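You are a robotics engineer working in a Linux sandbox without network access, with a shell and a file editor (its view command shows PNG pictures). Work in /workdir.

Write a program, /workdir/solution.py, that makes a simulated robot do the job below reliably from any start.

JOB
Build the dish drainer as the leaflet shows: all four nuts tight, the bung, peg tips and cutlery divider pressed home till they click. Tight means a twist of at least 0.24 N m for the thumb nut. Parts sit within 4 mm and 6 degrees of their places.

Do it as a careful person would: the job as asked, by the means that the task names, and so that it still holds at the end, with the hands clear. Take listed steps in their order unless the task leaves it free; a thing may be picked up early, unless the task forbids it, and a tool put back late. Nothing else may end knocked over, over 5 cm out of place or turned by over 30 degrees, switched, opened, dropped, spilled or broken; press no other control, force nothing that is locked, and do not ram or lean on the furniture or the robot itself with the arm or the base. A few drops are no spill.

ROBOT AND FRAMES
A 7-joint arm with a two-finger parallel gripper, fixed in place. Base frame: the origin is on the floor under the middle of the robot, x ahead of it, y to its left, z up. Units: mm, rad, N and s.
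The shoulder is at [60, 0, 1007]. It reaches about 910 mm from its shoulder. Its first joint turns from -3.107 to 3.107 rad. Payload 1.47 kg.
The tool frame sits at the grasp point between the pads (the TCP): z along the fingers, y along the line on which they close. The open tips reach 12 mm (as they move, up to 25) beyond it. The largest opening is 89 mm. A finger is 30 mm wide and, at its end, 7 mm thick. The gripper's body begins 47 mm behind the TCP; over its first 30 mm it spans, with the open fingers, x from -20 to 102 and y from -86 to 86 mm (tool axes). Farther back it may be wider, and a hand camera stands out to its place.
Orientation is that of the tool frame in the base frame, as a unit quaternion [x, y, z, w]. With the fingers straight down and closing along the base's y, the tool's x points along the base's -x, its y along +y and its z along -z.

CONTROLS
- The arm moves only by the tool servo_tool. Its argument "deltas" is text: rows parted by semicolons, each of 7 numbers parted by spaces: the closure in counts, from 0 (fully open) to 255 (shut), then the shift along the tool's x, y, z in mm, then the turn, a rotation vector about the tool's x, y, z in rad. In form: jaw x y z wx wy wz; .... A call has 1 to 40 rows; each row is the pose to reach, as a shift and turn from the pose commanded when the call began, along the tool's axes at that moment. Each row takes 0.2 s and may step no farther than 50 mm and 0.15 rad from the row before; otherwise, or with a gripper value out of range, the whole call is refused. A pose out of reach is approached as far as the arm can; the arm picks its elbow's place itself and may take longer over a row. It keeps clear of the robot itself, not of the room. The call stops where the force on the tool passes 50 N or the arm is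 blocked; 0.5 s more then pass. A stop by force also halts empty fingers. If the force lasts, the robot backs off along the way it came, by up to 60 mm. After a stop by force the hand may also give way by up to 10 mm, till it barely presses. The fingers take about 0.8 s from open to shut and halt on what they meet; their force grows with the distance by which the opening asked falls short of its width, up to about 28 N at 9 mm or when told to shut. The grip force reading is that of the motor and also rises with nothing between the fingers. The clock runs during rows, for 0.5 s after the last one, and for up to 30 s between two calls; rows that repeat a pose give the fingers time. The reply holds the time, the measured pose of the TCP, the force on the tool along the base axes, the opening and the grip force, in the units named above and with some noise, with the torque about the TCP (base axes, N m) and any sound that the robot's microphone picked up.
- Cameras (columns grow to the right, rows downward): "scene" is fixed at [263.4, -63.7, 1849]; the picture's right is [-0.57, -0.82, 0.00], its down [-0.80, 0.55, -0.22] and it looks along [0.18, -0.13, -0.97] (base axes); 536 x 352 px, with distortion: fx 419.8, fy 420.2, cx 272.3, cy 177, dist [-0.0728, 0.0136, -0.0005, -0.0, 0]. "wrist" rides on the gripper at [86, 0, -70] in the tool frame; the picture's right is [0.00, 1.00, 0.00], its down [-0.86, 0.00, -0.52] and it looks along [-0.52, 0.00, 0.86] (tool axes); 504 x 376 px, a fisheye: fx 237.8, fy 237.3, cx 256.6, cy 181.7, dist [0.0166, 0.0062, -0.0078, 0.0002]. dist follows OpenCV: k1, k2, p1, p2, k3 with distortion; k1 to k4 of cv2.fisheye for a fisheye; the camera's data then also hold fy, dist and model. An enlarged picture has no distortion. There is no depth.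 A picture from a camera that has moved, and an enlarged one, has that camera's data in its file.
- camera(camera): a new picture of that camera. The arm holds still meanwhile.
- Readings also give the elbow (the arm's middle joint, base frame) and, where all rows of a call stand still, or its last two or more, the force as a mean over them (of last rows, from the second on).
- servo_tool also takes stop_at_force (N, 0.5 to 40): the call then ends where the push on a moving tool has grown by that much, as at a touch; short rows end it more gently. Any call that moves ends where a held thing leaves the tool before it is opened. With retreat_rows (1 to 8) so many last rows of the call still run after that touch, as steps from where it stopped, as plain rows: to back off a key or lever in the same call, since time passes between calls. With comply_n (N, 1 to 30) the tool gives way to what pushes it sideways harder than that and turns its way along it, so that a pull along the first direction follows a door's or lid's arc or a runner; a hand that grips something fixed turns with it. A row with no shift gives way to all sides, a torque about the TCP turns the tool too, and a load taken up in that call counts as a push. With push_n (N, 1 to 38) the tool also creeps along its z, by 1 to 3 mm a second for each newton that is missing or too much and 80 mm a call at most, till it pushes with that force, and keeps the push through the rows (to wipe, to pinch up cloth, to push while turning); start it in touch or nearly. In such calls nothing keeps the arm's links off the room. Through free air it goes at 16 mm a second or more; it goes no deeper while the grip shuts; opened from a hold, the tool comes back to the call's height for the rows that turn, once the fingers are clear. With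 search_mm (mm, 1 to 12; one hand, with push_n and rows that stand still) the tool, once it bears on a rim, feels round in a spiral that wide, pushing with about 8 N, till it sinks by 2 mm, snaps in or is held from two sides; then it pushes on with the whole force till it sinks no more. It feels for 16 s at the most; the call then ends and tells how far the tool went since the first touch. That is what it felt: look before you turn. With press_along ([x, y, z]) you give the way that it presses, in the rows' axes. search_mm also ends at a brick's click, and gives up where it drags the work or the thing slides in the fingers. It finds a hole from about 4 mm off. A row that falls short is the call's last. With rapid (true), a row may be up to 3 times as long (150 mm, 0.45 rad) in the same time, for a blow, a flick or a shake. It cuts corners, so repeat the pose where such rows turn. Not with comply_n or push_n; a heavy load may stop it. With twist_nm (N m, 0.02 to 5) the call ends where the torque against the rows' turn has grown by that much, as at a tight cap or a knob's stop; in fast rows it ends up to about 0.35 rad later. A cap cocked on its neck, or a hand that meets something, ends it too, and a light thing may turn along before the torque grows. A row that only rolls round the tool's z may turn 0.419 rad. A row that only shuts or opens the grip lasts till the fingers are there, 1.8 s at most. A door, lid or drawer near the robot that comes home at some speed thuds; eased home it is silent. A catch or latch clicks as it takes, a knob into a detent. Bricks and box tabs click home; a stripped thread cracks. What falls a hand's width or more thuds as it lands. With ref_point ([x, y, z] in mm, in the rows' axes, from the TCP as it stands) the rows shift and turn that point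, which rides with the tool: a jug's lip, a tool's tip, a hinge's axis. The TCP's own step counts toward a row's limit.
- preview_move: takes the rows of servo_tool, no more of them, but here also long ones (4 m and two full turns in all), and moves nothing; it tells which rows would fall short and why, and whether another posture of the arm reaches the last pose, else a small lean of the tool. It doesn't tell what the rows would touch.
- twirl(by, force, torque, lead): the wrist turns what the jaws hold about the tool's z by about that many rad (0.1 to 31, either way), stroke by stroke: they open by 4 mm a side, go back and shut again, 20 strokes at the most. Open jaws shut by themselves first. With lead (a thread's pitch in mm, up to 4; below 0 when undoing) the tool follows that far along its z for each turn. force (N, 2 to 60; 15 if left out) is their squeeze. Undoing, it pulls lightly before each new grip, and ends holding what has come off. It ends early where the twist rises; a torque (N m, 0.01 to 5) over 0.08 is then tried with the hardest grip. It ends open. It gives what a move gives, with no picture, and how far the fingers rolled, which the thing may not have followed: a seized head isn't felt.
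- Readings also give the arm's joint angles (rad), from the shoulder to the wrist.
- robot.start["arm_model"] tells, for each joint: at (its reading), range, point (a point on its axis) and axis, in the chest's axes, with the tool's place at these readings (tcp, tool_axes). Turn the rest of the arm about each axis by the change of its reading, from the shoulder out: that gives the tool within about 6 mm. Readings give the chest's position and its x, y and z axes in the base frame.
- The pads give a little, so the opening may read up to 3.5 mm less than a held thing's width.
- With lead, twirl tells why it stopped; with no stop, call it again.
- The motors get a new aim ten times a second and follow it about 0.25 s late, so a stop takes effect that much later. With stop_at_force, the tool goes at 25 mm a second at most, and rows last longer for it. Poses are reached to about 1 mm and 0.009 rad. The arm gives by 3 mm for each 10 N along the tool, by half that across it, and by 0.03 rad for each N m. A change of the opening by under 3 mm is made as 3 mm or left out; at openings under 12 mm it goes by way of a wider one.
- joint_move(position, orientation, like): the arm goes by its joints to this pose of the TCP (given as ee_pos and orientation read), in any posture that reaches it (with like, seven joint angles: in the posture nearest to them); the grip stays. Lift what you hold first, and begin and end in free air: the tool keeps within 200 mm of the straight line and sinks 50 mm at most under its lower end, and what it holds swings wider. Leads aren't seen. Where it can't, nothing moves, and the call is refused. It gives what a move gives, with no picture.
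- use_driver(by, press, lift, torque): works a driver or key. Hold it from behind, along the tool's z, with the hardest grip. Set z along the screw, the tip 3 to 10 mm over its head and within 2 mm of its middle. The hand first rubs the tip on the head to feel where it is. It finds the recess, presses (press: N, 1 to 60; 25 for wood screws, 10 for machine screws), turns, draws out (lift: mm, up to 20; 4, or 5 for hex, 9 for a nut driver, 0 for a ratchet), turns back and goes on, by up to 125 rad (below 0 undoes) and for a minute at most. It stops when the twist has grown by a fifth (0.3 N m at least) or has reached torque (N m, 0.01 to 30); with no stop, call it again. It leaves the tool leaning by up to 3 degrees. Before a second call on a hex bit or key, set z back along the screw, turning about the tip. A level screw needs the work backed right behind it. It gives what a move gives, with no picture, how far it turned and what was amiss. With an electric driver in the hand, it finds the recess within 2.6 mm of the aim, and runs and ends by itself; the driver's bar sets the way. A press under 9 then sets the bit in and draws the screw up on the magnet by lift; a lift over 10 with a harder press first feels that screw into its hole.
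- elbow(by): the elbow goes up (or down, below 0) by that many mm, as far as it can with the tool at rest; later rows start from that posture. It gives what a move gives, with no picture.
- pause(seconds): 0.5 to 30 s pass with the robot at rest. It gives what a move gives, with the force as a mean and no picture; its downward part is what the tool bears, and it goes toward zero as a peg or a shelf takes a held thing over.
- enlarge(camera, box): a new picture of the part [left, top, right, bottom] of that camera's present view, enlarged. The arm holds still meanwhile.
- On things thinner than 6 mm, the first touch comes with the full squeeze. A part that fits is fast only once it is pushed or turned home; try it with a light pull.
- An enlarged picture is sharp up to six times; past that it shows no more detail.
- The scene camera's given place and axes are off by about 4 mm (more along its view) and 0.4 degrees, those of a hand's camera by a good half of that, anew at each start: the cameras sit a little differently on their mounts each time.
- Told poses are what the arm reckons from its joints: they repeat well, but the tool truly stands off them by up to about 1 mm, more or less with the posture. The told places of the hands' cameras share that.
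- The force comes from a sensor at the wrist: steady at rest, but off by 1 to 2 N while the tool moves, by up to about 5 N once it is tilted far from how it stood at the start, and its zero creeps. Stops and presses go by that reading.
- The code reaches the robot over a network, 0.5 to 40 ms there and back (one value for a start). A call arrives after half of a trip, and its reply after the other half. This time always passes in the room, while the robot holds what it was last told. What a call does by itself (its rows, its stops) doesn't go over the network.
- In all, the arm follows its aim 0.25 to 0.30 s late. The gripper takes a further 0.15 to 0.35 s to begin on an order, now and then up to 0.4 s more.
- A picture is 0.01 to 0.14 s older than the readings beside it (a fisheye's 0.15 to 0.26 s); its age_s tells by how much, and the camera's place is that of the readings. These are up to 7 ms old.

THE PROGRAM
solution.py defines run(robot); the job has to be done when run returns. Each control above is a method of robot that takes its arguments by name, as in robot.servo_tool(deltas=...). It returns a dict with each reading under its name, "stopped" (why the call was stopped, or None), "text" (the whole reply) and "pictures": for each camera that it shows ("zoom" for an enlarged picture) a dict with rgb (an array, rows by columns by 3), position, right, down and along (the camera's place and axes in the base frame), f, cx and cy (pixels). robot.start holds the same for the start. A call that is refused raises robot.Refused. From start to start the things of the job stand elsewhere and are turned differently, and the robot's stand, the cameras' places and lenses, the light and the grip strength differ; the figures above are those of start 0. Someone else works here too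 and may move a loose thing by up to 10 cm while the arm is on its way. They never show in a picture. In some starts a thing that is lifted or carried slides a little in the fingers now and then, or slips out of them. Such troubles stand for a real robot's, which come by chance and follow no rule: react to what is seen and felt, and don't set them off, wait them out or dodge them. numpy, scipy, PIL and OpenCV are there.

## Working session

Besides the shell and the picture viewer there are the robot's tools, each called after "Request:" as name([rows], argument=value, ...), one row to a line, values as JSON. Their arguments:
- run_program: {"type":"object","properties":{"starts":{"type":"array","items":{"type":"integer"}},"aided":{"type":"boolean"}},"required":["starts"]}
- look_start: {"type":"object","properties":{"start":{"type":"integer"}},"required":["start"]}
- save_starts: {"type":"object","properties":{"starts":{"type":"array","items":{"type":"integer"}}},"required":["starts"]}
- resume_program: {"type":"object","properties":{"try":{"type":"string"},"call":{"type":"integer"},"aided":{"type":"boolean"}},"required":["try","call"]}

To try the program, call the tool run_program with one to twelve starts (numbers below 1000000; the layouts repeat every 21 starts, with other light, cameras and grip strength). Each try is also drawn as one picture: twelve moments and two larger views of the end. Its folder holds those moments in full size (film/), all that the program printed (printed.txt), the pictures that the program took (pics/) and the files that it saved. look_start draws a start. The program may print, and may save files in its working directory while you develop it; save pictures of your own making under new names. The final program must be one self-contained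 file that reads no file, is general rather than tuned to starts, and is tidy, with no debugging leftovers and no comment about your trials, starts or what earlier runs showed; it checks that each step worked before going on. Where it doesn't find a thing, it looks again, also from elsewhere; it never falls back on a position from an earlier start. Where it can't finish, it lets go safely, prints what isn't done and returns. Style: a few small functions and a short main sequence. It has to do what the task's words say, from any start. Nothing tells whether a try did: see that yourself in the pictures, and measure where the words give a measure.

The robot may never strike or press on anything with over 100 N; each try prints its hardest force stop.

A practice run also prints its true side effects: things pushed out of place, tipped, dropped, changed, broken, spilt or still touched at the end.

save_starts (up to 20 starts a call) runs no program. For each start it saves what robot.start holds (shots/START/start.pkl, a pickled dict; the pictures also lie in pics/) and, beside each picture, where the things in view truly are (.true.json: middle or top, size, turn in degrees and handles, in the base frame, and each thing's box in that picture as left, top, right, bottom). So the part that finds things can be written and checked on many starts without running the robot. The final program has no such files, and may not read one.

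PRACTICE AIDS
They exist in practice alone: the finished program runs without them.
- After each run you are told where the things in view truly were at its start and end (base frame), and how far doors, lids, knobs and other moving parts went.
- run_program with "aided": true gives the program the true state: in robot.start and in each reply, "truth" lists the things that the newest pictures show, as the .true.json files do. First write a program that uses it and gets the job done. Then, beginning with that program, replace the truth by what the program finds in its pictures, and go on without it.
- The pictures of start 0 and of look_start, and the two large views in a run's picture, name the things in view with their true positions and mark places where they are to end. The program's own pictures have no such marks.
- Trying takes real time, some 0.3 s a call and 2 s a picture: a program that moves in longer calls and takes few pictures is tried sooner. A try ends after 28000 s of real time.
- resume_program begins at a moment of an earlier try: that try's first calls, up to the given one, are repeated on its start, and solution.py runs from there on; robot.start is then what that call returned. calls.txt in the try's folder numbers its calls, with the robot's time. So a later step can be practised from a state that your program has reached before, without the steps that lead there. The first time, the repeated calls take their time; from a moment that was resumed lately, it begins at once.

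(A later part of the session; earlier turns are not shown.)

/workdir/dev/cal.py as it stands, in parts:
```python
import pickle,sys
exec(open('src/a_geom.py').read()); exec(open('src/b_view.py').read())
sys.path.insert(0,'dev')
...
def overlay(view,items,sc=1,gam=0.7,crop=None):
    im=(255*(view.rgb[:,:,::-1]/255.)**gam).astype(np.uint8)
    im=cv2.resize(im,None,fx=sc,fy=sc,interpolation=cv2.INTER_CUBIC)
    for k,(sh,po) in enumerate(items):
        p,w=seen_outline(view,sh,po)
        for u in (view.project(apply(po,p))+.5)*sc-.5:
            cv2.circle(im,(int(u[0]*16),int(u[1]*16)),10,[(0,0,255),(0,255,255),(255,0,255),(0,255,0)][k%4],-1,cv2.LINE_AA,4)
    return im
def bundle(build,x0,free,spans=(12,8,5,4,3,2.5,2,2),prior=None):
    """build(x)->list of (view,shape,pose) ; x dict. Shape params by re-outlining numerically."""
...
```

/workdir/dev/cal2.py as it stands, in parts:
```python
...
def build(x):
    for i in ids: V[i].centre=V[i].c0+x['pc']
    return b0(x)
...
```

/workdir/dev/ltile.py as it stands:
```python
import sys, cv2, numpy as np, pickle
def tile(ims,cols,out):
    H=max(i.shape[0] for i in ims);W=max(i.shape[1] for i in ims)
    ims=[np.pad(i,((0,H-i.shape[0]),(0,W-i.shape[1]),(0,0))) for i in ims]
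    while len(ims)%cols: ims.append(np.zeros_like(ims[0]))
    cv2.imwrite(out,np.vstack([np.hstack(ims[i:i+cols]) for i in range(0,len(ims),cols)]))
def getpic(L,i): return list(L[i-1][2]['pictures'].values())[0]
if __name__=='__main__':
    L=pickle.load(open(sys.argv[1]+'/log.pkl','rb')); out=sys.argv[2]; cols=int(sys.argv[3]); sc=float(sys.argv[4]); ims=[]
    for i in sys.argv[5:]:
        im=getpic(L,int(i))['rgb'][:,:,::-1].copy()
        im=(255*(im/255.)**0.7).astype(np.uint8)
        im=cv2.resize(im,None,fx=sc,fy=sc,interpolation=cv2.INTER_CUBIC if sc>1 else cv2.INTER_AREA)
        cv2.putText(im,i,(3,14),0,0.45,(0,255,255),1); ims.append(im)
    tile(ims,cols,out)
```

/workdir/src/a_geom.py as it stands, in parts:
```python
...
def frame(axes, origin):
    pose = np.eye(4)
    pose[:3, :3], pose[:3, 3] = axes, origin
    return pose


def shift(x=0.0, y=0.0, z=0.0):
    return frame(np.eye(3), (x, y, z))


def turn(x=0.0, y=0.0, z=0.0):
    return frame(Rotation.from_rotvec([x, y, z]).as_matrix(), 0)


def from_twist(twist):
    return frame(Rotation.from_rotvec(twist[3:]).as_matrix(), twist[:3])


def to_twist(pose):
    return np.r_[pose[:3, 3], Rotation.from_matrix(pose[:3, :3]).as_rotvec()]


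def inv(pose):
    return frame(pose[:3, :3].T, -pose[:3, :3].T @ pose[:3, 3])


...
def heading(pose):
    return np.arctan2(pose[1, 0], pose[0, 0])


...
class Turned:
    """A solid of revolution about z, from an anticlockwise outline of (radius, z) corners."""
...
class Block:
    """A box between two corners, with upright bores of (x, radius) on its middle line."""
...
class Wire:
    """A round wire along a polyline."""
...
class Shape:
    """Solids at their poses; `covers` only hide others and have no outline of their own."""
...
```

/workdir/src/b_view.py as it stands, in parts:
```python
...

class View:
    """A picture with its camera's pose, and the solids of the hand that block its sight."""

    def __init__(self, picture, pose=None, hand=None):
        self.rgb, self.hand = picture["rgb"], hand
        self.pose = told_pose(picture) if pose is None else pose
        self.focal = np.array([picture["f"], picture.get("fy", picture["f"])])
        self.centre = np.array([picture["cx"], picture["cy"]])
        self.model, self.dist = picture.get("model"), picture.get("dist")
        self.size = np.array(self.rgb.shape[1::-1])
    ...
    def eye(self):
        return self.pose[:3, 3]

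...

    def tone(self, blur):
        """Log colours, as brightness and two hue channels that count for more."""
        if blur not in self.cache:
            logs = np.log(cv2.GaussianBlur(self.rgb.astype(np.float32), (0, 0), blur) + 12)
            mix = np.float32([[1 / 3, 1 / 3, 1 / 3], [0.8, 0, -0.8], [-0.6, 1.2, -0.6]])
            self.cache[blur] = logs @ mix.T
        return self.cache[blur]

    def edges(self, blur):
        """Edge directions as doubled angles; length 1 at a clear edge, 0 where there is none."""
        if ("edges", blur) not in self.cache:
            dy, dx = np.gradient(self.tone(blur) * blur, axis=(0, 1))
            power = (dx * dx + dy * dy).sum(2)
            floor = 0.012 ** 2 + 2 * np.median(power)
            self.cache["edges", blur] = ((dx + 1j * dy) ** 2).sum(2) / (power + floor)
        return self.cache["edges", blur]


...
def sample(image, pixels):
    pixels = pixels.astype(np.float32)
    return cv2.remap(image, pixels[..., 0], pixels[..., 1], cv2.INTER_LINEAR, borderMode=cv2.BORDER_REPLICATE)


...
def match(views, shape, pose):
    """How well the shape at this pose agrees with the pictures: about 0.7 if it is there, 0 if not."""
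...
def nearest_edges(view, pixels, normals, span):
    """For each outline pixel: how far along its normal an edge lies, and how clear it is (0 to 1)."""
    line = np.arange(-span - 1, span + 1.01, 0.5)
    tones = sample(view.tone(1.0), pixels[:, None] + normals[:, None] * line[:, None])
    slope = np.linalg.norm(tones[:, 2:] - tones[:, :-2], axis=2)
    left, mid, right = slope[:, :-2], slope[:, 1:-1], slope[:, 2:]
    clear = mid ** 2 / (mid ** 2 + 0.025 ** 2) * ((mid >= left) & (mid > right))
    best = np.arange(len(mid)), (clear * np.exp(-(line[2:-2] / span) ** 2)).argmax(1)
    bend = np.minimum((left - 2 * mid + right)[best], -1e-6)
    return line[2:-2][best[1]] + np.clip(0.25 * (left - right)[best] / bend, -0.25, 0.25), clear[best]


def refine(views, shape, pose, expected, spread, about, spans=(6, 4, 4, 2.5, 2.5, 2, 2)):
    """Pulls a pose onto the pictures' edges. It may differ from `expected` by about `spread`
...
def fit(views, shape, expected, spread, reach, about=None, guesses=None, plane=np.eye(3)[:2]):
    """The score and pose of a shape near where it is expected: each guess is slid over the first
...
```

View /workdir/dev/t.png

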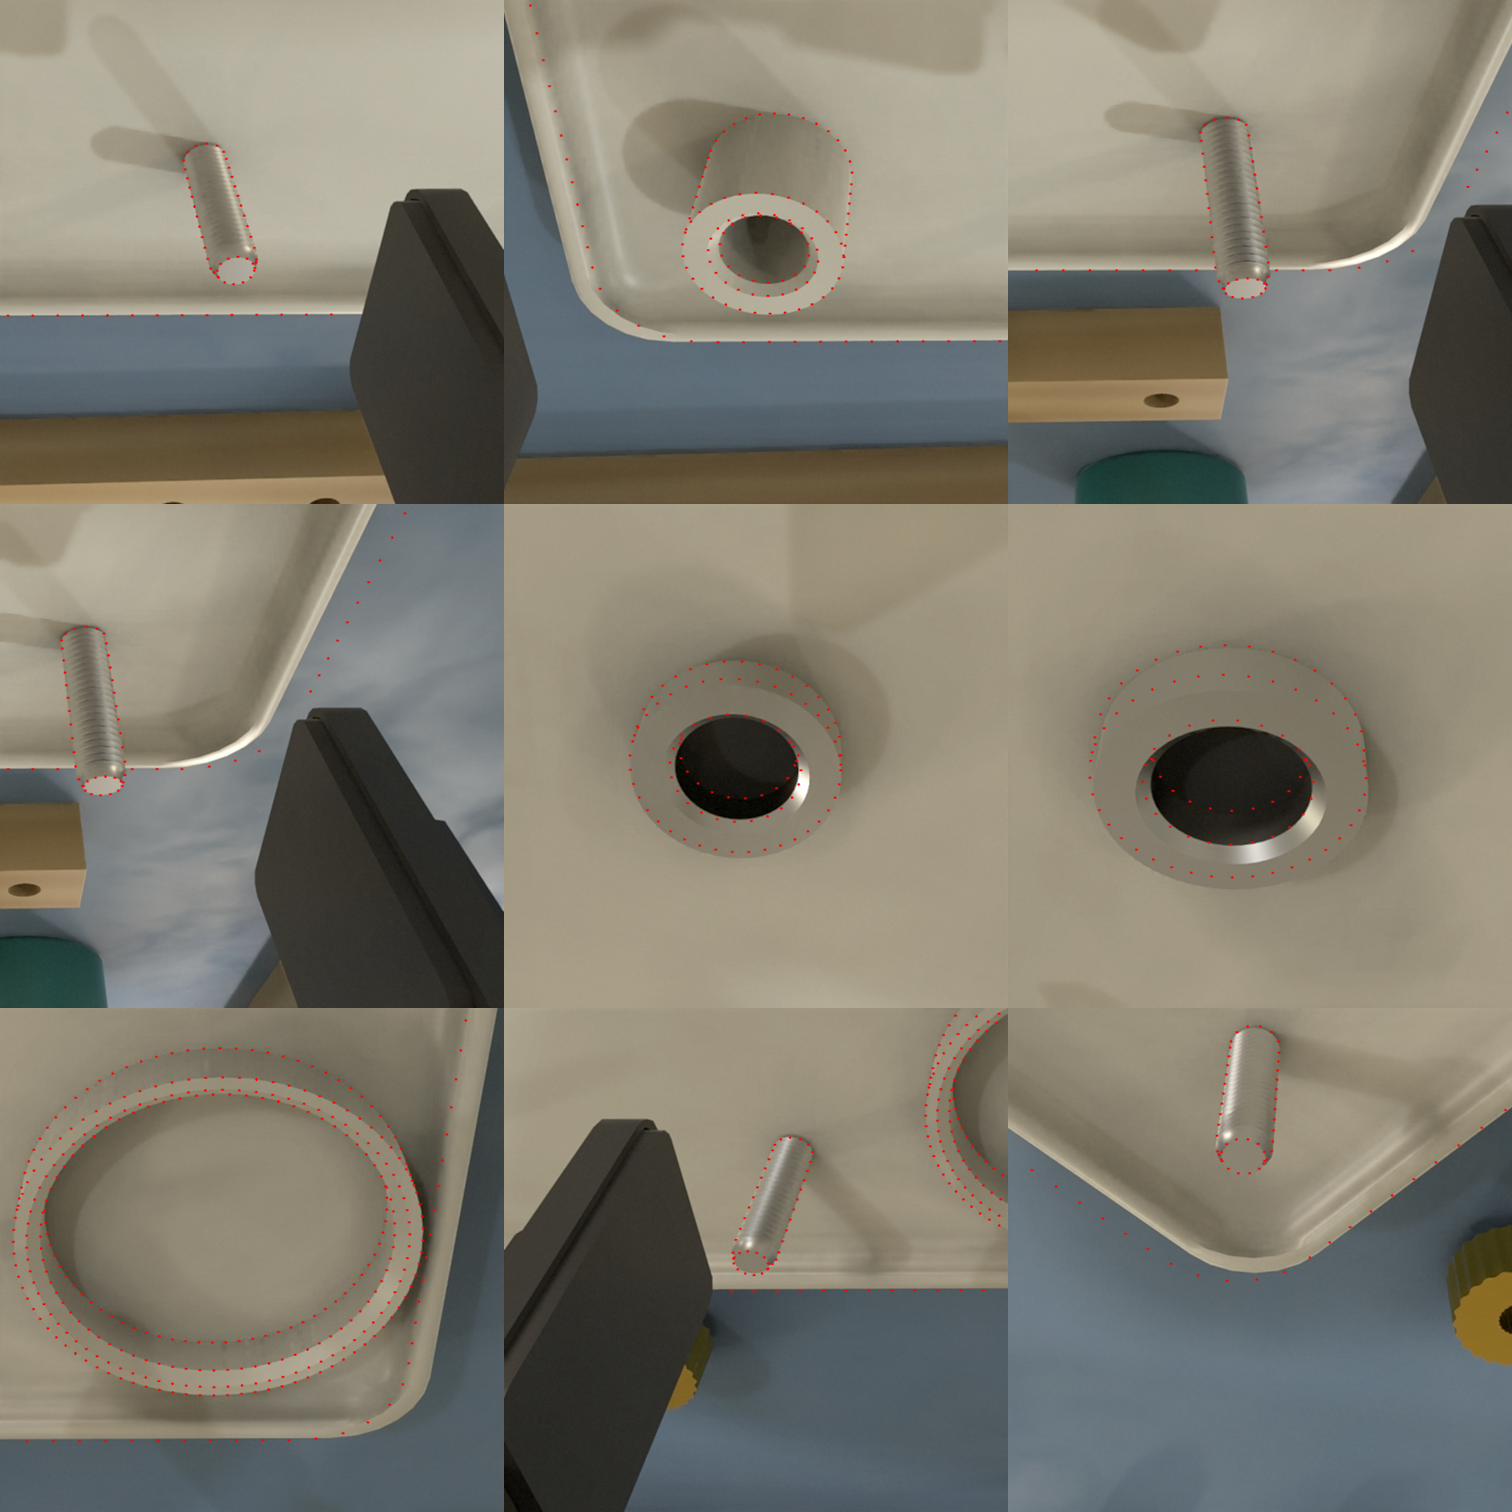

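```bash
cd /workdir; cat > dev/cal3.py <<'E'
exec(open('dev/cal2.py').read().split("if __name__=='__main__':\n    x=bundle(build,x0,['X','Y','Z','W','m0','m1','m2','m3'")[0])
x=pickle.load(open('dev/x1.pkl','rb'))
for k in ('sy','ry','ty1','ty2','dy'): x[k]-=4.35
x['X']+=4.35; x.update(dz=18,dy=-33,dc=10,db=8.5,dd=1.5,tz=42,tc=2.5,td=2.5,z=20,wr=2.5,cr=16,pc=0)
for i in ids: told[i]=told[i].copy()
fr=[k for k in x0 if k not in('f','a','b')]
x=bundle(build,x,fr,spans=(5,4,3,3,2.5,2),prior=dict(m3=.3,m4=.3,m5=.3))
pickle.dump(x,open('dev/x2.pkl','wb'))
it=build(x); tile([overlay(v,[(s,p)],1) for v,s,p in [it[k] for k in (11,13,19,22,28,3)]],3,'dev/t.png')
# per-view residual shifts
for i,(v,s,p) in zip(ids,it):
    q=refine([v],s,p,p,[2,2,.01,0,0,0],p); print(i,(q-p)[:2,3].round(2),round(match([v],s,q),2),end=' | ')
E
time python3 dev/cal3.py
```

```text
rms 0.4 {'sb': 7.27, 'sr': 13.05, 'sz': 33.92, 'sc': 8.92, 'sd': 1.43, 'db': 8.69, 'dr': 15.01, 'dz': 18.95, 'dc': 10.36, 'dd': 3.31, 'rb': 29.34, 'rr': 33.52, 'rz': 20.93, 'rc': 31.38, 'rd': 2.05, 'tr': 3.97, 'tz': 40.87, 'td': 2.48, 'tc': 3.03, 's1': -118.06, 's2': -46.03, 's3': 25.92, 'sy': 74.92, 'dx': 18.09, 'dy': -33.19, 'rx': 105.82, 'ry': 74.96, 'tx': 120.13, 'ty1': 11.84, 'ty2': -78.1, 'cr': 16.59, 'z': 19.0, 'wr': 1.79, 'X': 0.76, 'Y': 0.66, 'Z': -0.2, 'W': 0.4, 'm0': 2.56, 'm1': 1.91, 'm2': 1.83, 'm3': 0.07, 'm4': 0.21, 'm5': -0.13, 'pc': 0.85}
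5 [-0.07  0.05] 0.83 | 7 [-0.02 -0.08] 0.85 | 12 [ 0.08 -0.08] 0.84 | 14 [ 0.06 -0.06] 0.89 | 19 [-0.27  0.08] 0.86 | 21 [-0.13  0.01] 0.86 | 26 [0.08 0.13] 0.82 | 28 [0.12 0.14] 0.83 | 33 [ 0.09 -0.14] 0.81 | 35 [ 0.16 -0.19] 0.8 | 1006 [-0.03  0.1 ] 0.86 | 1007 [0.05 0.15] 0.85 | 1008 [0.06 0.14] 0.82 | 1013 [-0.05 -0.01] 0.84 | 1014 [0.35 0.39] 0.85 | 1015 [ 0.11 -0.24] 0.82 | 1020 [-0.09 -0.12] 0.66 | 1021 [0.05 0.18] 0.53 | 1026 [ 0.02 -0.1 ] 0.81 | 1031 [-0.01 -0.02] 0.63 | 1032 [-0.1  -0.01] 0.69 | 1033 [-0.1  -0.01] 0.79 | 1038 [-0.    0.05] 0.79 | 1039 [-0.05  0.04] 0.87 | 1040 [-0.03  0.16] 0.79 | 1045 [-0.04 -0.04] 0.75 | 1046 [-0.01  0.01] 0.74 | 1051 [-0.2  -0.28] 0.82 | 1052 [-0.19 -0.25] 0.81 | 
real	0m43.011s
user	0m42.781s
sys	0m0.490s
```

View /workdir/dev/t.png

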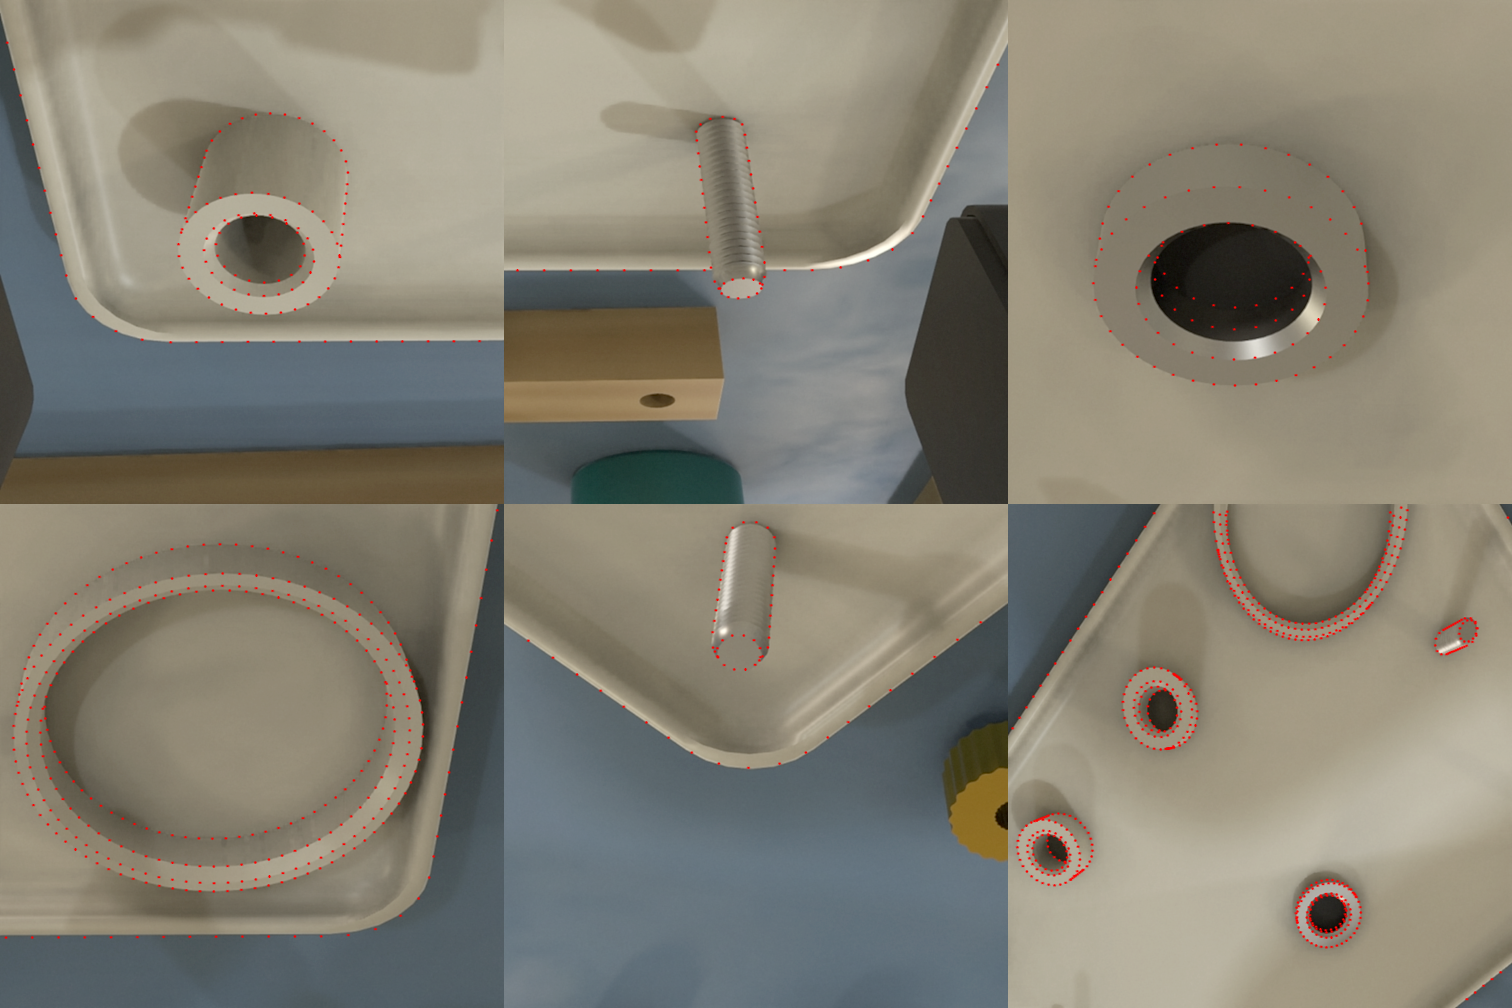

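```bash
cd /workdir; cat > dev/cal4.py <<'E'
exec(open('dev/cal.py').read())
L=pickle.load(open('runs/007_start11/log.pkl','rb')); L2=pickle.load(open('runs/008_start11/log.pkl','rb'))
xb=pickle.load(open('dev/x2.pkl','rb'))
M=from_twist(np.array([xb['m0'],xb['m1'],xb['m2'],xb['m3']/100,xb['m4']/100,xb['m5']/100]))
a=0.5433
MOUNT=frame(np.array([[0,1,0],[-np.cos(a),0,-np.sin(a)],[-np.sin(a),0,np.cos(a)]]).T,[85.7,0,-69.4])
def fingers(w):
    tip=np.interp(w,[0,26,61,89],[24.8,25,21,12])
    B=[Block((-16,s*(w/2-1) if s>0 else -(w/2+15),-60),(16,w/2+15 if s>0 else -(w/2-1),tip+2)) for s in (1,-1)]
    return B+[Block((-40,-90,-200),(42,90,-45))]
def mk(i,LL=L):
    v=View(getpic(LL,i)); t=v.pose.copy(); v.pose=t@M; v.centre=v.centre+xb['pc']; v.hand=(t@inv(MOUNT),fingers(88.8)); return v
I=np.eye(4); ims=[]
def go(name,ids,shape,x0,xy,fixed=(),yaw=0,reach=8,z0=738.8,show=(1,2),first=0,spans=(8,6,4,3,2.5,2)):
    vs=[mk(i) for i in ids]; p0=shift(*xy,z0)@turn(z=yaw)
    sc,p=fit([vs[first]],shape(x0),p0,[9,9,0,0,0,.1 if yaw else 0],reach); print(name,sc,p[:3,3],heading(p))
    x0=dict(x0,X=0,Y=0,Z=0,W=0)
    b=lambda x:[(v,shape(x),shift(x['X'],x['Y'],x['Z'])@p@turn(z=x['W']/100)) for v in vs]
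    x=bundle(b,x0,[k for k in x0 if k not in fixed],spans=spans,prior=dict(Z=.05))
    it=b(x); print('   scores',[round(match([v],s,q),2) for v,s,q in it]); ims.extend(overlay(it[k][0],[it[k][1:]]) for k in show)
    return x
if __name__=='__main__':
    go('bung',[43,47,52],lambda x:Shape([(Turned((0,0),(x['r0'],0),(x['r1'],x['z1']),(x['r1'],x['z2']),(x['R'],x['z2']),(x['R'],x['z3']),(x['k0'],x['z3']),(x['k1'],x['z4']),(x['k2'],x['z5']),(0,x['z5'])),I)],step=.8),
       dict(r0=7.5,r1=8.5,z1=1.5,z2=6,R=13,z3=9,k0=6,k1=7,z4=24,k2=5.5,z5=26),(329.8,-184.4),('W',))
    go('nut',[59,63,68],lambda x:Shape([(Turned((x['b'],0),(x['c'],0),(x['c'],x['z1']),(x['R'],x['z1']),(x['R'],x['z2']),(x['b'],x['z2'])),I)],step=.8),
       dict(b=4.1,c=9,z1=4,R=12.7,z2=16),(303.8,-44.4),('W',))
    tip=lambda x:Shape([(Turned((0,0),(x['r0'],0),(x['r1'],x['z1']),(x['r2'],x['z2']),(x['r3'],x['z3']),(0,x['z3'])),I)],step=.8)
    go('tip',[75,79,84],tip,dict(r0=10,r1=10,z1=12,r2=9,z2=18,r3=5,z3=22),(279.5,-324),('W',),reach=20)
    def div(x):
        r=Turned((x['b'],0),(x['c'],0),(x['c'],x['z1']),(x['R'],x['z1']),(x['R'],x['z2']),(x['b'],x['z2']))
        bar=Block((-x['b'],-x['t'],2),(x['b'],x['t'],x['z3']))
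        return Shape([(r,I),(bar,I),(bar,turn(z=np.pi/2))],step=1.5)
    go('divider',[91,95,100],div,dict(b=22,c=25.5,z1=7,R=30.5,z2=19,t=1.6,z3=18.5),(596,255),yaw=-0.08,reach=25)
    go('cup',[107,111,116],lambda x:Shape([(Turned((0,0),(x['r0'],0),(x['R'],x['h']),(x['b'],x['h']),(x['b0'],3),(0,3)),I)],step=2),dict(r0=28.5,R=28.5,h=100,b=26,b0=26),(416.8,211.6),('W',),show=(1,2))
    go('rail',[123,127,132],lambda x:Shape([(Block((-x['a'],-x['b'],0),(x['a'],x['b'],x['h']),[(s*x['e'],x['re']) for s in (-1,1)]+[(k*x['p'],x['r']) for k in range(-2,3)]),I)],step=3),dict(a=135,b=12,h=18,e=120,re=4.6,p=36,r=4.1),(311.8,274.6),yaw=np.radians(92),show=(0,2))
    tile(ims,4,'dev/t.png')
E
time python3 dev/cal4.py
```

```text
bung 0.4874861948269474 [ 330.51 -184.16  738.8 ] -3.1283918233481303e-13
rms 0.45 {'r0': 7.21, 'r1': 8.39, 'z1': 1.45, 'z2': 5.94, 'R': 12.99, 'z3': 8.97, 'k0': 6.09, 'k1': 7.51, 'z4': 23.94, 'k2': 6.0, 'z5': 25.99, 'X': -0.08, 'Y': 0.0, 'Z': -0.01}
   scores [np.float64(0.88), np.float64(0.91), np.float64(0.84)]
nut 0.6459935903490154 [304.19 -44.32 738.8 ] 1.6992929585317124e-13
rms 0.65 {'b': 4.16, 'c': 8.81, 'z1': 4.29, 'R': 12.83, 'z2': 16.15, 'X': 0.05, 'Y': 0.11, 'Z': 0.01}
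   scores [np.float64(0.63), np.float64(0.77), np.float64(0.77)]
tip 0.47192983816533474 [ 279.78 -321.18  738.8 ] -3.282325408022286e-12
rms 0.48 {'r0': 10.47, 'r1': 10.51, 'z1': 10.56, 'r2': 9.51, 'z2': 16.92, 'r3': 5.5, 'z3': 20.95, 'X': 0.25, 'Y': 0.19, 'Z': -0.02}
   scores [np.float64(0.94), np.float64(0.86), np.float64(0.9)]
divider 0.31928709645450487 [591.82 259.74 738.8 ] -0.1145553782523635
rms 0.46 {'b': 21.36, 'c': 24.34, 'z1': 6.67, 'R': 29.06, 'z2': 16.77, 't': 1.59, 'z3': 16.05, 'X': -0.2, 'Y': -0.54, 'Z': -0.02, 'W': 0.15}
   scores [np.float64(0.86), np.float64(0.85), np.float64(0.84)]
cup 0.9755628923333896 [417.25 211.13 738.8 ] 4.698403039402276e-14
rms 0.42 {'r0': 28.14, 'R': 28.33, 'h': 99.28, 'b': 25.64, 'b0': 26.0, 'X': 0.02, 'Y': 0.19, 'Z': 0.02}
   scores [np.float64(0.99), np.float64(0.96), np.float64(0.81)]
rail 0.9902274307178835 [311.74 274.37 738.8 ] 1.6057140895572313
rms 0.3 {'a': 135.3, 'b': 12.2, 'h': 17.6, 'e': 119.86, 're': 3.87, 'p': 36.09, 'r': 3.84, 'X': 0.03, 'Y': 0.1, 'Z': -0.01, 'W': -0.07}
   scores [np.float64(0.99), np.float64(0.99), np.float64(0.84)]
real	0m3.848s
user	0m3.612s
sys	0m0.302s
```

View /workdir/dev/t.png

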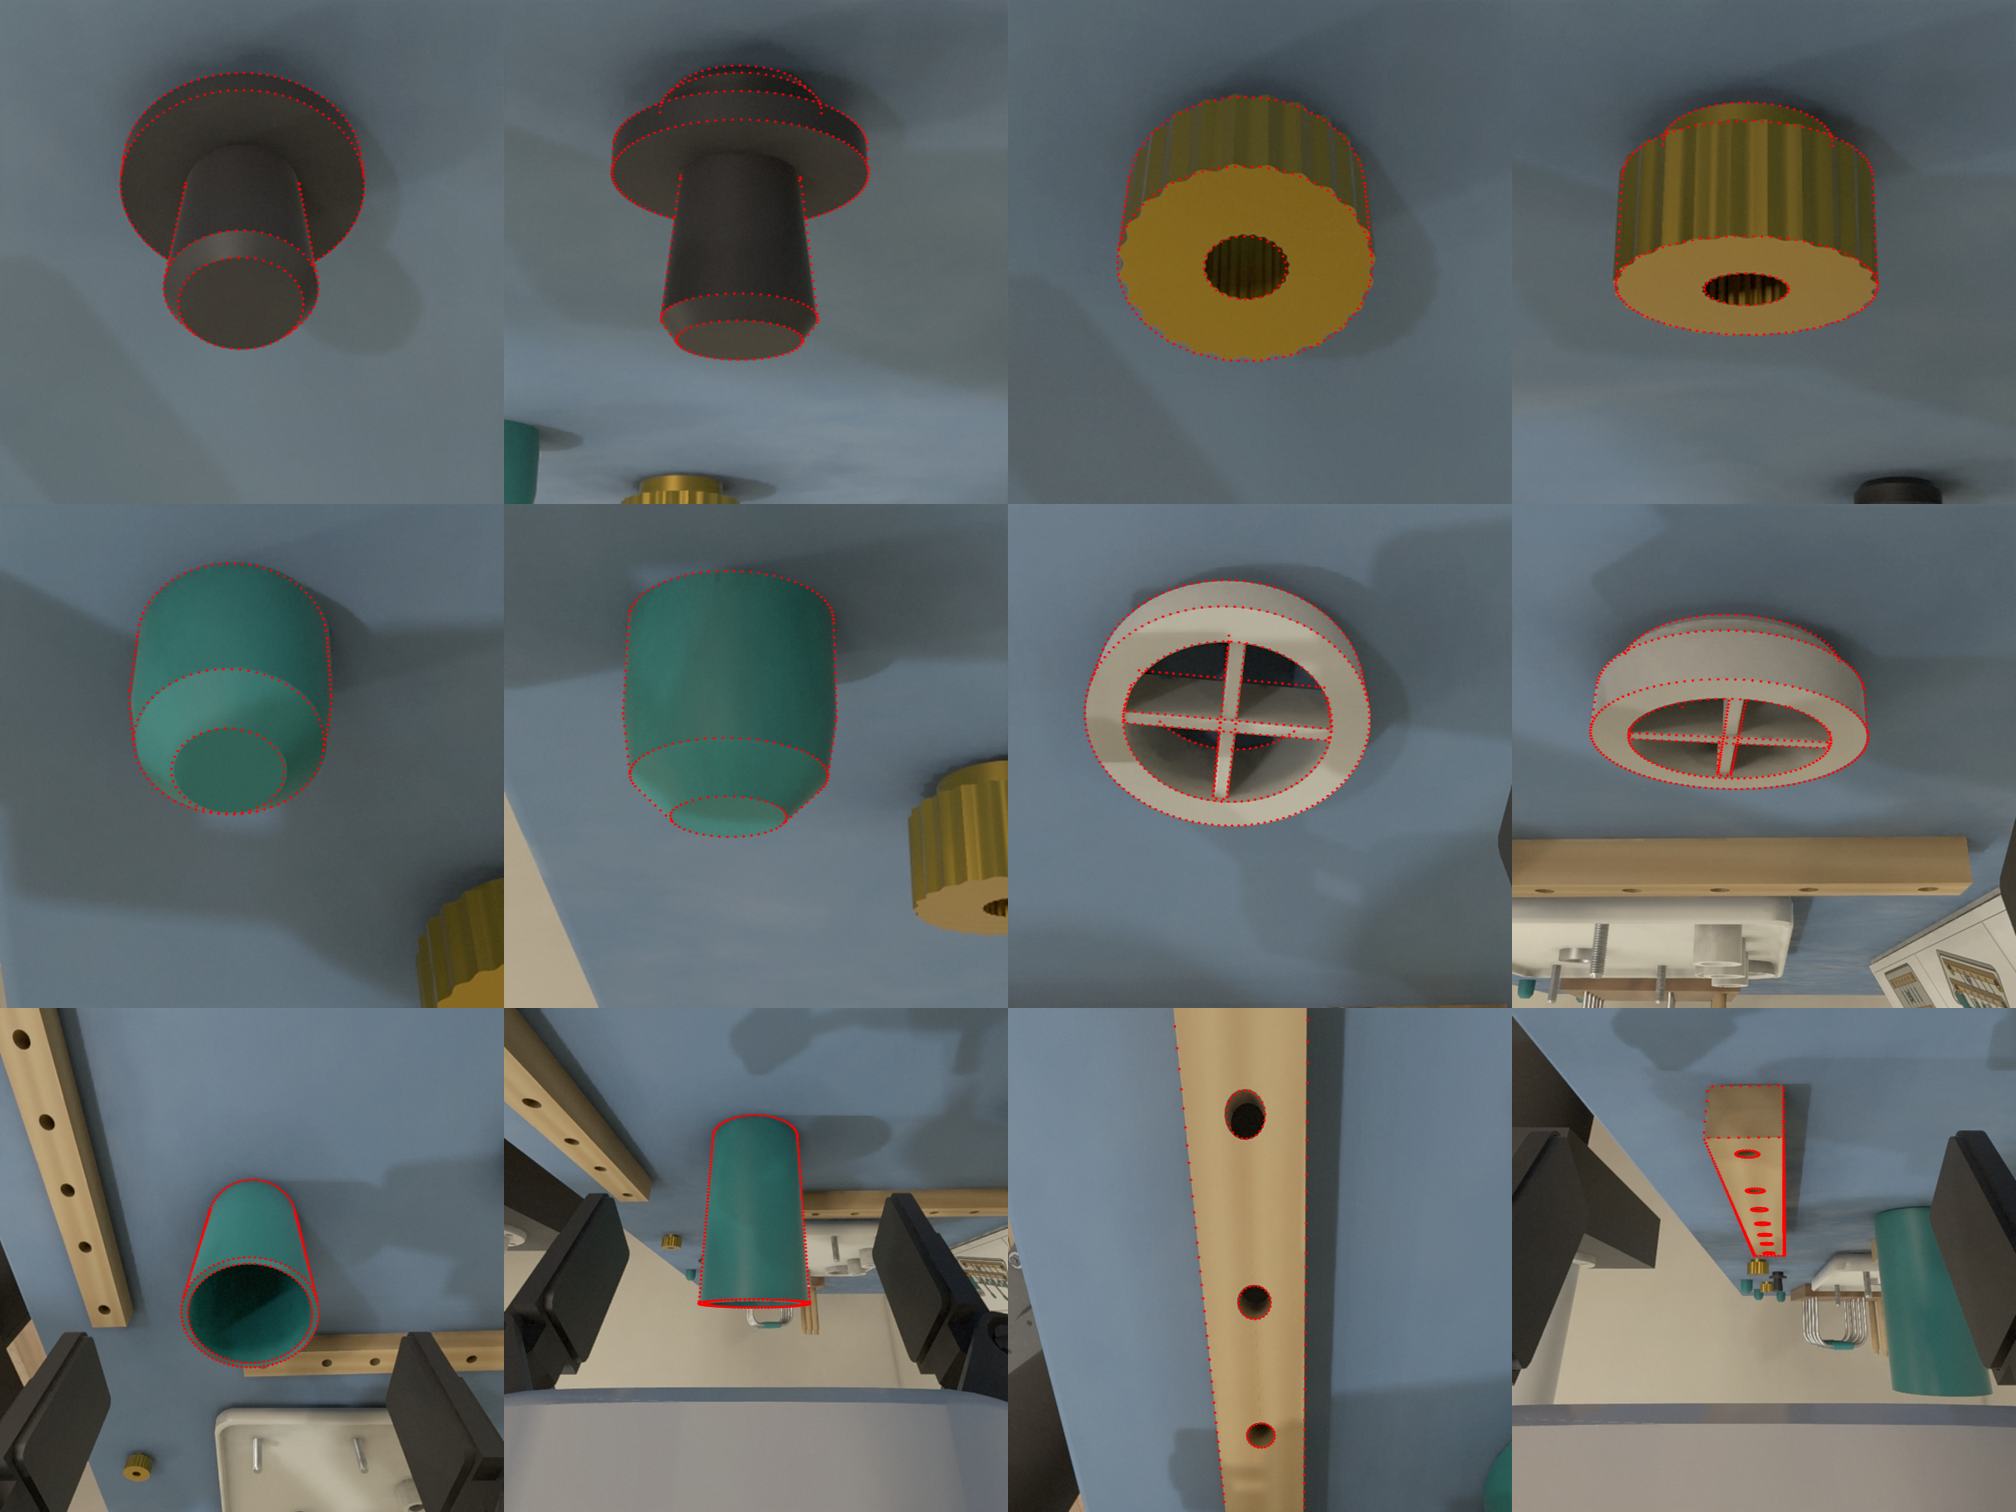

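```bash
cd /workdir; python3 - <<'E'
s=open('src/b_view.py').read()
s=s.replace('''    def tone(self, blur):
        """Log colours, as brightness and two hue channels that count for more."""
        if blur not in self.cache:
            logs = np.log(cv2.GaussianBlur(self.rgb.astype(np.float32), (0, 0), blur) + 12)
            mix = np.float32([[1 / 3, 1 / 3, 1 / 3], [0.8, 0, -0.8], [-0.6, 1.2, -0.6]])
            self.cache[blur] = logs @ mix.T
        return self.cache[blur]
''','''    def smooth(self, blur):
        if blur not in self.cache:
            self.cache[blur] = cv2.GaussianBlur(self.rgb.astype(np.float32), (0, 0), blur) + 12
        return self.cache[blur]
''')
s=s.replace("np.gradient(self.tone(blur) * blur, axis=(0, 1))","np.gradient(np.log(self.smooth(blur)) @ TONES.T * blur, axis=(0, 1))")
s=s.replace('''    tones = sample(view.tone(1.0), pixels[:, None] + normals[:, None] * line[:, None])
''','''    colours = sample(view.smooth(1.0), pixels[:, None] + normals[:, None] * line[:, None])
    tones = colours / colours.mean(1, keepdims=True) @ TONES.T
''')
s=s.replace('''class View:
''','''TONES = np.float32([[1 / 3, 1 / 3, 1 / 3], [0.8, 0, -0.8], [-0.6, 1.2, -0.6]])  # brightness and two hues


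class View:
''')
open('src/b_view.py','w').write(s)
E
python3 dev/cal4.py | grep rms; cat > dev/cal5.py <<'E'
exec(open('dev/cal4.py').read().split("if __name__")[0])
def hoop(x):
    a,h,c=x['a'],x['h'],x['c']; t=np.linspace(0,np.pi/2,8)
    half=np.r_[[[a,0,16]],np.c_[a-c+c*np.cos(t),0*t,h-c+c*np.sin(t)],[[x['l'],0,h]]]
    sl=Turned((0,-x['l']),(x['r2'],-x['l']),(x['R'],-x['l']+x['d']),(x['R'],x['l']-x['d']),(x['r2'],x['l']),(0,x['l']))
    return Shape([(Wire(half,x['r']),I),(Wire(half,x['r']),turn(z=np.pi)),(sl,shift(z=h)@turn(y=np.pi/2))],step=1.5)
x0=dict(a=45,h=95,c=20,l=18,r=3,R=6,r2=4.5,d=1.5)
vs=[mk(i) for i in (138,150,162,157)]
p0=shift(451.5,-420,742.8)@turn(z=np.radians(-6))
sc,p=fit(vs[2:3]+vs[:2],hoop(x0),p0,[5,5,.1,.05,.001,.02],8,guesses=[p0@turn(x=t) for t in (-.05,0,.05)]); print(sc,p[:3,3],to_twist(inv(p0)@p)[3:]*57.3)
x0.update(X=0,Y=0,Z=0,U=0,W=0)
b=lambda x:[(v,hoop(x),shift(x['X'],x['Y'],x['Z'])@p@turn(x=x['U']/100,z=x['W']/100)) for v in vs]
x=bundle(b,x0,list(x0),spans=(6,5,4,3,2),prior=dict(Z=.02)); it=b(x); print([round(match([v],s,q),2) for v,s,q in it])
ims.extend(overlay(v,[(s,q)]) for v,s,q in it[:3])
peg=lambda x:Shape([(Turned((0,22),(x['R'],22),(x['R'],x['z1']),(x['r'],x['z1']),(x['r'],x['z2']),(x['r2'],x['z3']),(0,x['z3'])),I)],step=1)
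go('peg',[152,139,146,158],peg,dict(R=7,z1=103,r=5,z2=113,r2=4,z3=115),(538.5,-561.5),('W',),z0=742.8,show=(0,1))
go('holder',[138,151,152,163,156,144],lambda x:Shape([(Block((-x['a'],-x['b'],0),(x['a'],x['b'],x['h'])),I)],step=3),dict(a=100,b=97,h=24),(471,-497),yaw=np.radians(-96),show=(0,2),reach=20,spans=(20,15,10,6,4,3))
# fingers in tool frame
def fshape(x,w):
    S=[]
    for s in (1,-1):
        lo,hi=sorted([s*(w/2+x['y0']),s*(w/2+x['y1'])])
        S.append((Block((-x['hw'],lo,x['z0']),(x['hw'],hi,x['z1'])),I))
    return Shape(S,step=1)
for i,w,z1 in [(57,88.8,12),(63,25.9,25),(70,0,24.6)]:
    v=mk(i,L2); tool=v.hand[0]; v.hand=None
    ims.append(overlay(v,[(fshape(dict(hw=15,y0=0.3,y1=7,z0=z1-45,z1=z1),w),tool)],gam=.45))
tile(ims,4,'dev/t.png')
# principal point convention
a,b=View(getpic(L2,69)),View(getpic(L2,70))
k=b.focal[0]/a.focal[0]; g=np.mgrid[:504,:504][::-1].transpose(1,2,0).astype(np.float32)
wa=sample(a.rgb,(g-b.centre)/k+a.centre)
print(k,cv2.phaseCorrelate(wa.mean(2),b.rgb.mean(2),cv2.createHanningWindow((504,504),cv2.CV_64F)))
wm=np.eye(2,3,dtype=np.float32); f=lambda i:cv2.GaussianBlur(i.mean(2).astype(np.float32),(0,0),2)
print(cv2.findTransformECC(f(wa),f(b.rgb),wm,cv2.MOTION_TRANSLATION))
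E
time python3 dev/cal5.py
```

```text
rms 0.44 {'r0': 7.25, 'r1': 8.54, 'z1': 1.55, 'z2': 5.95, 'R': 13.0, 'z3': 9.01, 'k0': 6.07, 'k1': 7.52, 'z4': 23.97, 'k2': 6.01, 'z5': 26.02, 'X': -0.08, 'Y': -0.0, 'Z': -0.02}
rms 0.64 {'b': 4.23, 'c': 8.83, 'z1': 4.26, 'R': 12.86, 'z2': 16.14, 'X': 0.08, 'Y': -0.1, 'Z': 0.03}
rms 0.42 {'r0': 10.47, 'r1': 10.5, 'z1': 10.69, 'r2': 9.51, 'z2': 16.96, 'r3': 5.5, 'z3': 20.98, 'X': 0.24, 'Y': 0.2, 'Z': -0.04}
rms 0.45 {'b': 21.41, 'c': 24.23, 'z1': 6.67, 'R': 29.01, 'z2': 16.75, 't': 1.49, 'z3': 16.03, 'X': -0.33, 'Y': -0.61, 'Z': -0.02, 'W': 0.21}
rms 0.34 {'r0': 28.13, 'R': 28.29, 'h': 99.57, 'b': 25.69, 'b0': 26.0, 'X': -0.01, 'Y': 0.25, 'Z': 0.01}
rms 0.24 {'a': 135.12, 'b': 12.06, 'h': 17.59, 'e': 119.82, 're': 4.11, 'p': 36.08, 'r': 3.99, 'X': 0.03, 'Y': -0.1, 'Z': -0.01, 'W': -0.04}
0.7111525703740824 [ 451.64 -420.65  742.79] [ 2.77 -0.    0.31]
rms 0.44 {'a': 44.92, 'h': 95.0, 'c': 21.77, 'l': 18.9, 'r': 2.8, 'R': 6.18, 'r2': 4.61, 'd': 1.96, 'X': 0.32, 'Y': -0.31, 'Z': -0.0, 'U': -0.3, 'W': 0.23}
[np.float64(0.8), np.float64(0.84), np.float64(0.72), 0.0]
peg 0.845135317333401 [ 538.63 -561.71  742.8 ] 2.5683458484881626e-15
rms 0.35 {'R': 6.99, 'z1': 106.07, 'r': 4.97, 'z2': 114.45, 'r2': 3.63, 'z3': 116.17, 'X': -0.24, 'Y': 1.03, 'Z': -0.02}
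   scores [np.float64(0.91), np.float64(0.89), np.float64(0.91), 0.0]
holder 0.604773027503746 [ 473.25 -489.67  738.8 ] -1.666936503326903
rms 0.4 {'a': 99.61, 'b': 94.68, 'h': 21.99, 'X': -2.93, 'Y': -0.22, 'Z': -0.0, 'W': 0.05}
   scores [np.float64(0.65), np.float64(0.67), np.float64(0.52), np.float64(0.85), np.float64(0.42), np.float64(0.47)]
3.351665139016193 ((0.9486827017851738, 0.7591201584536122), 0.7421150396464729)
(0.9990809287509594, array([[1.  , 0.  , 0.75],
       [0.  , 1.  , 0.37]], dtype=float32))
real	0m2.459s
user	0m2.475s
sys	0m0.163s
```

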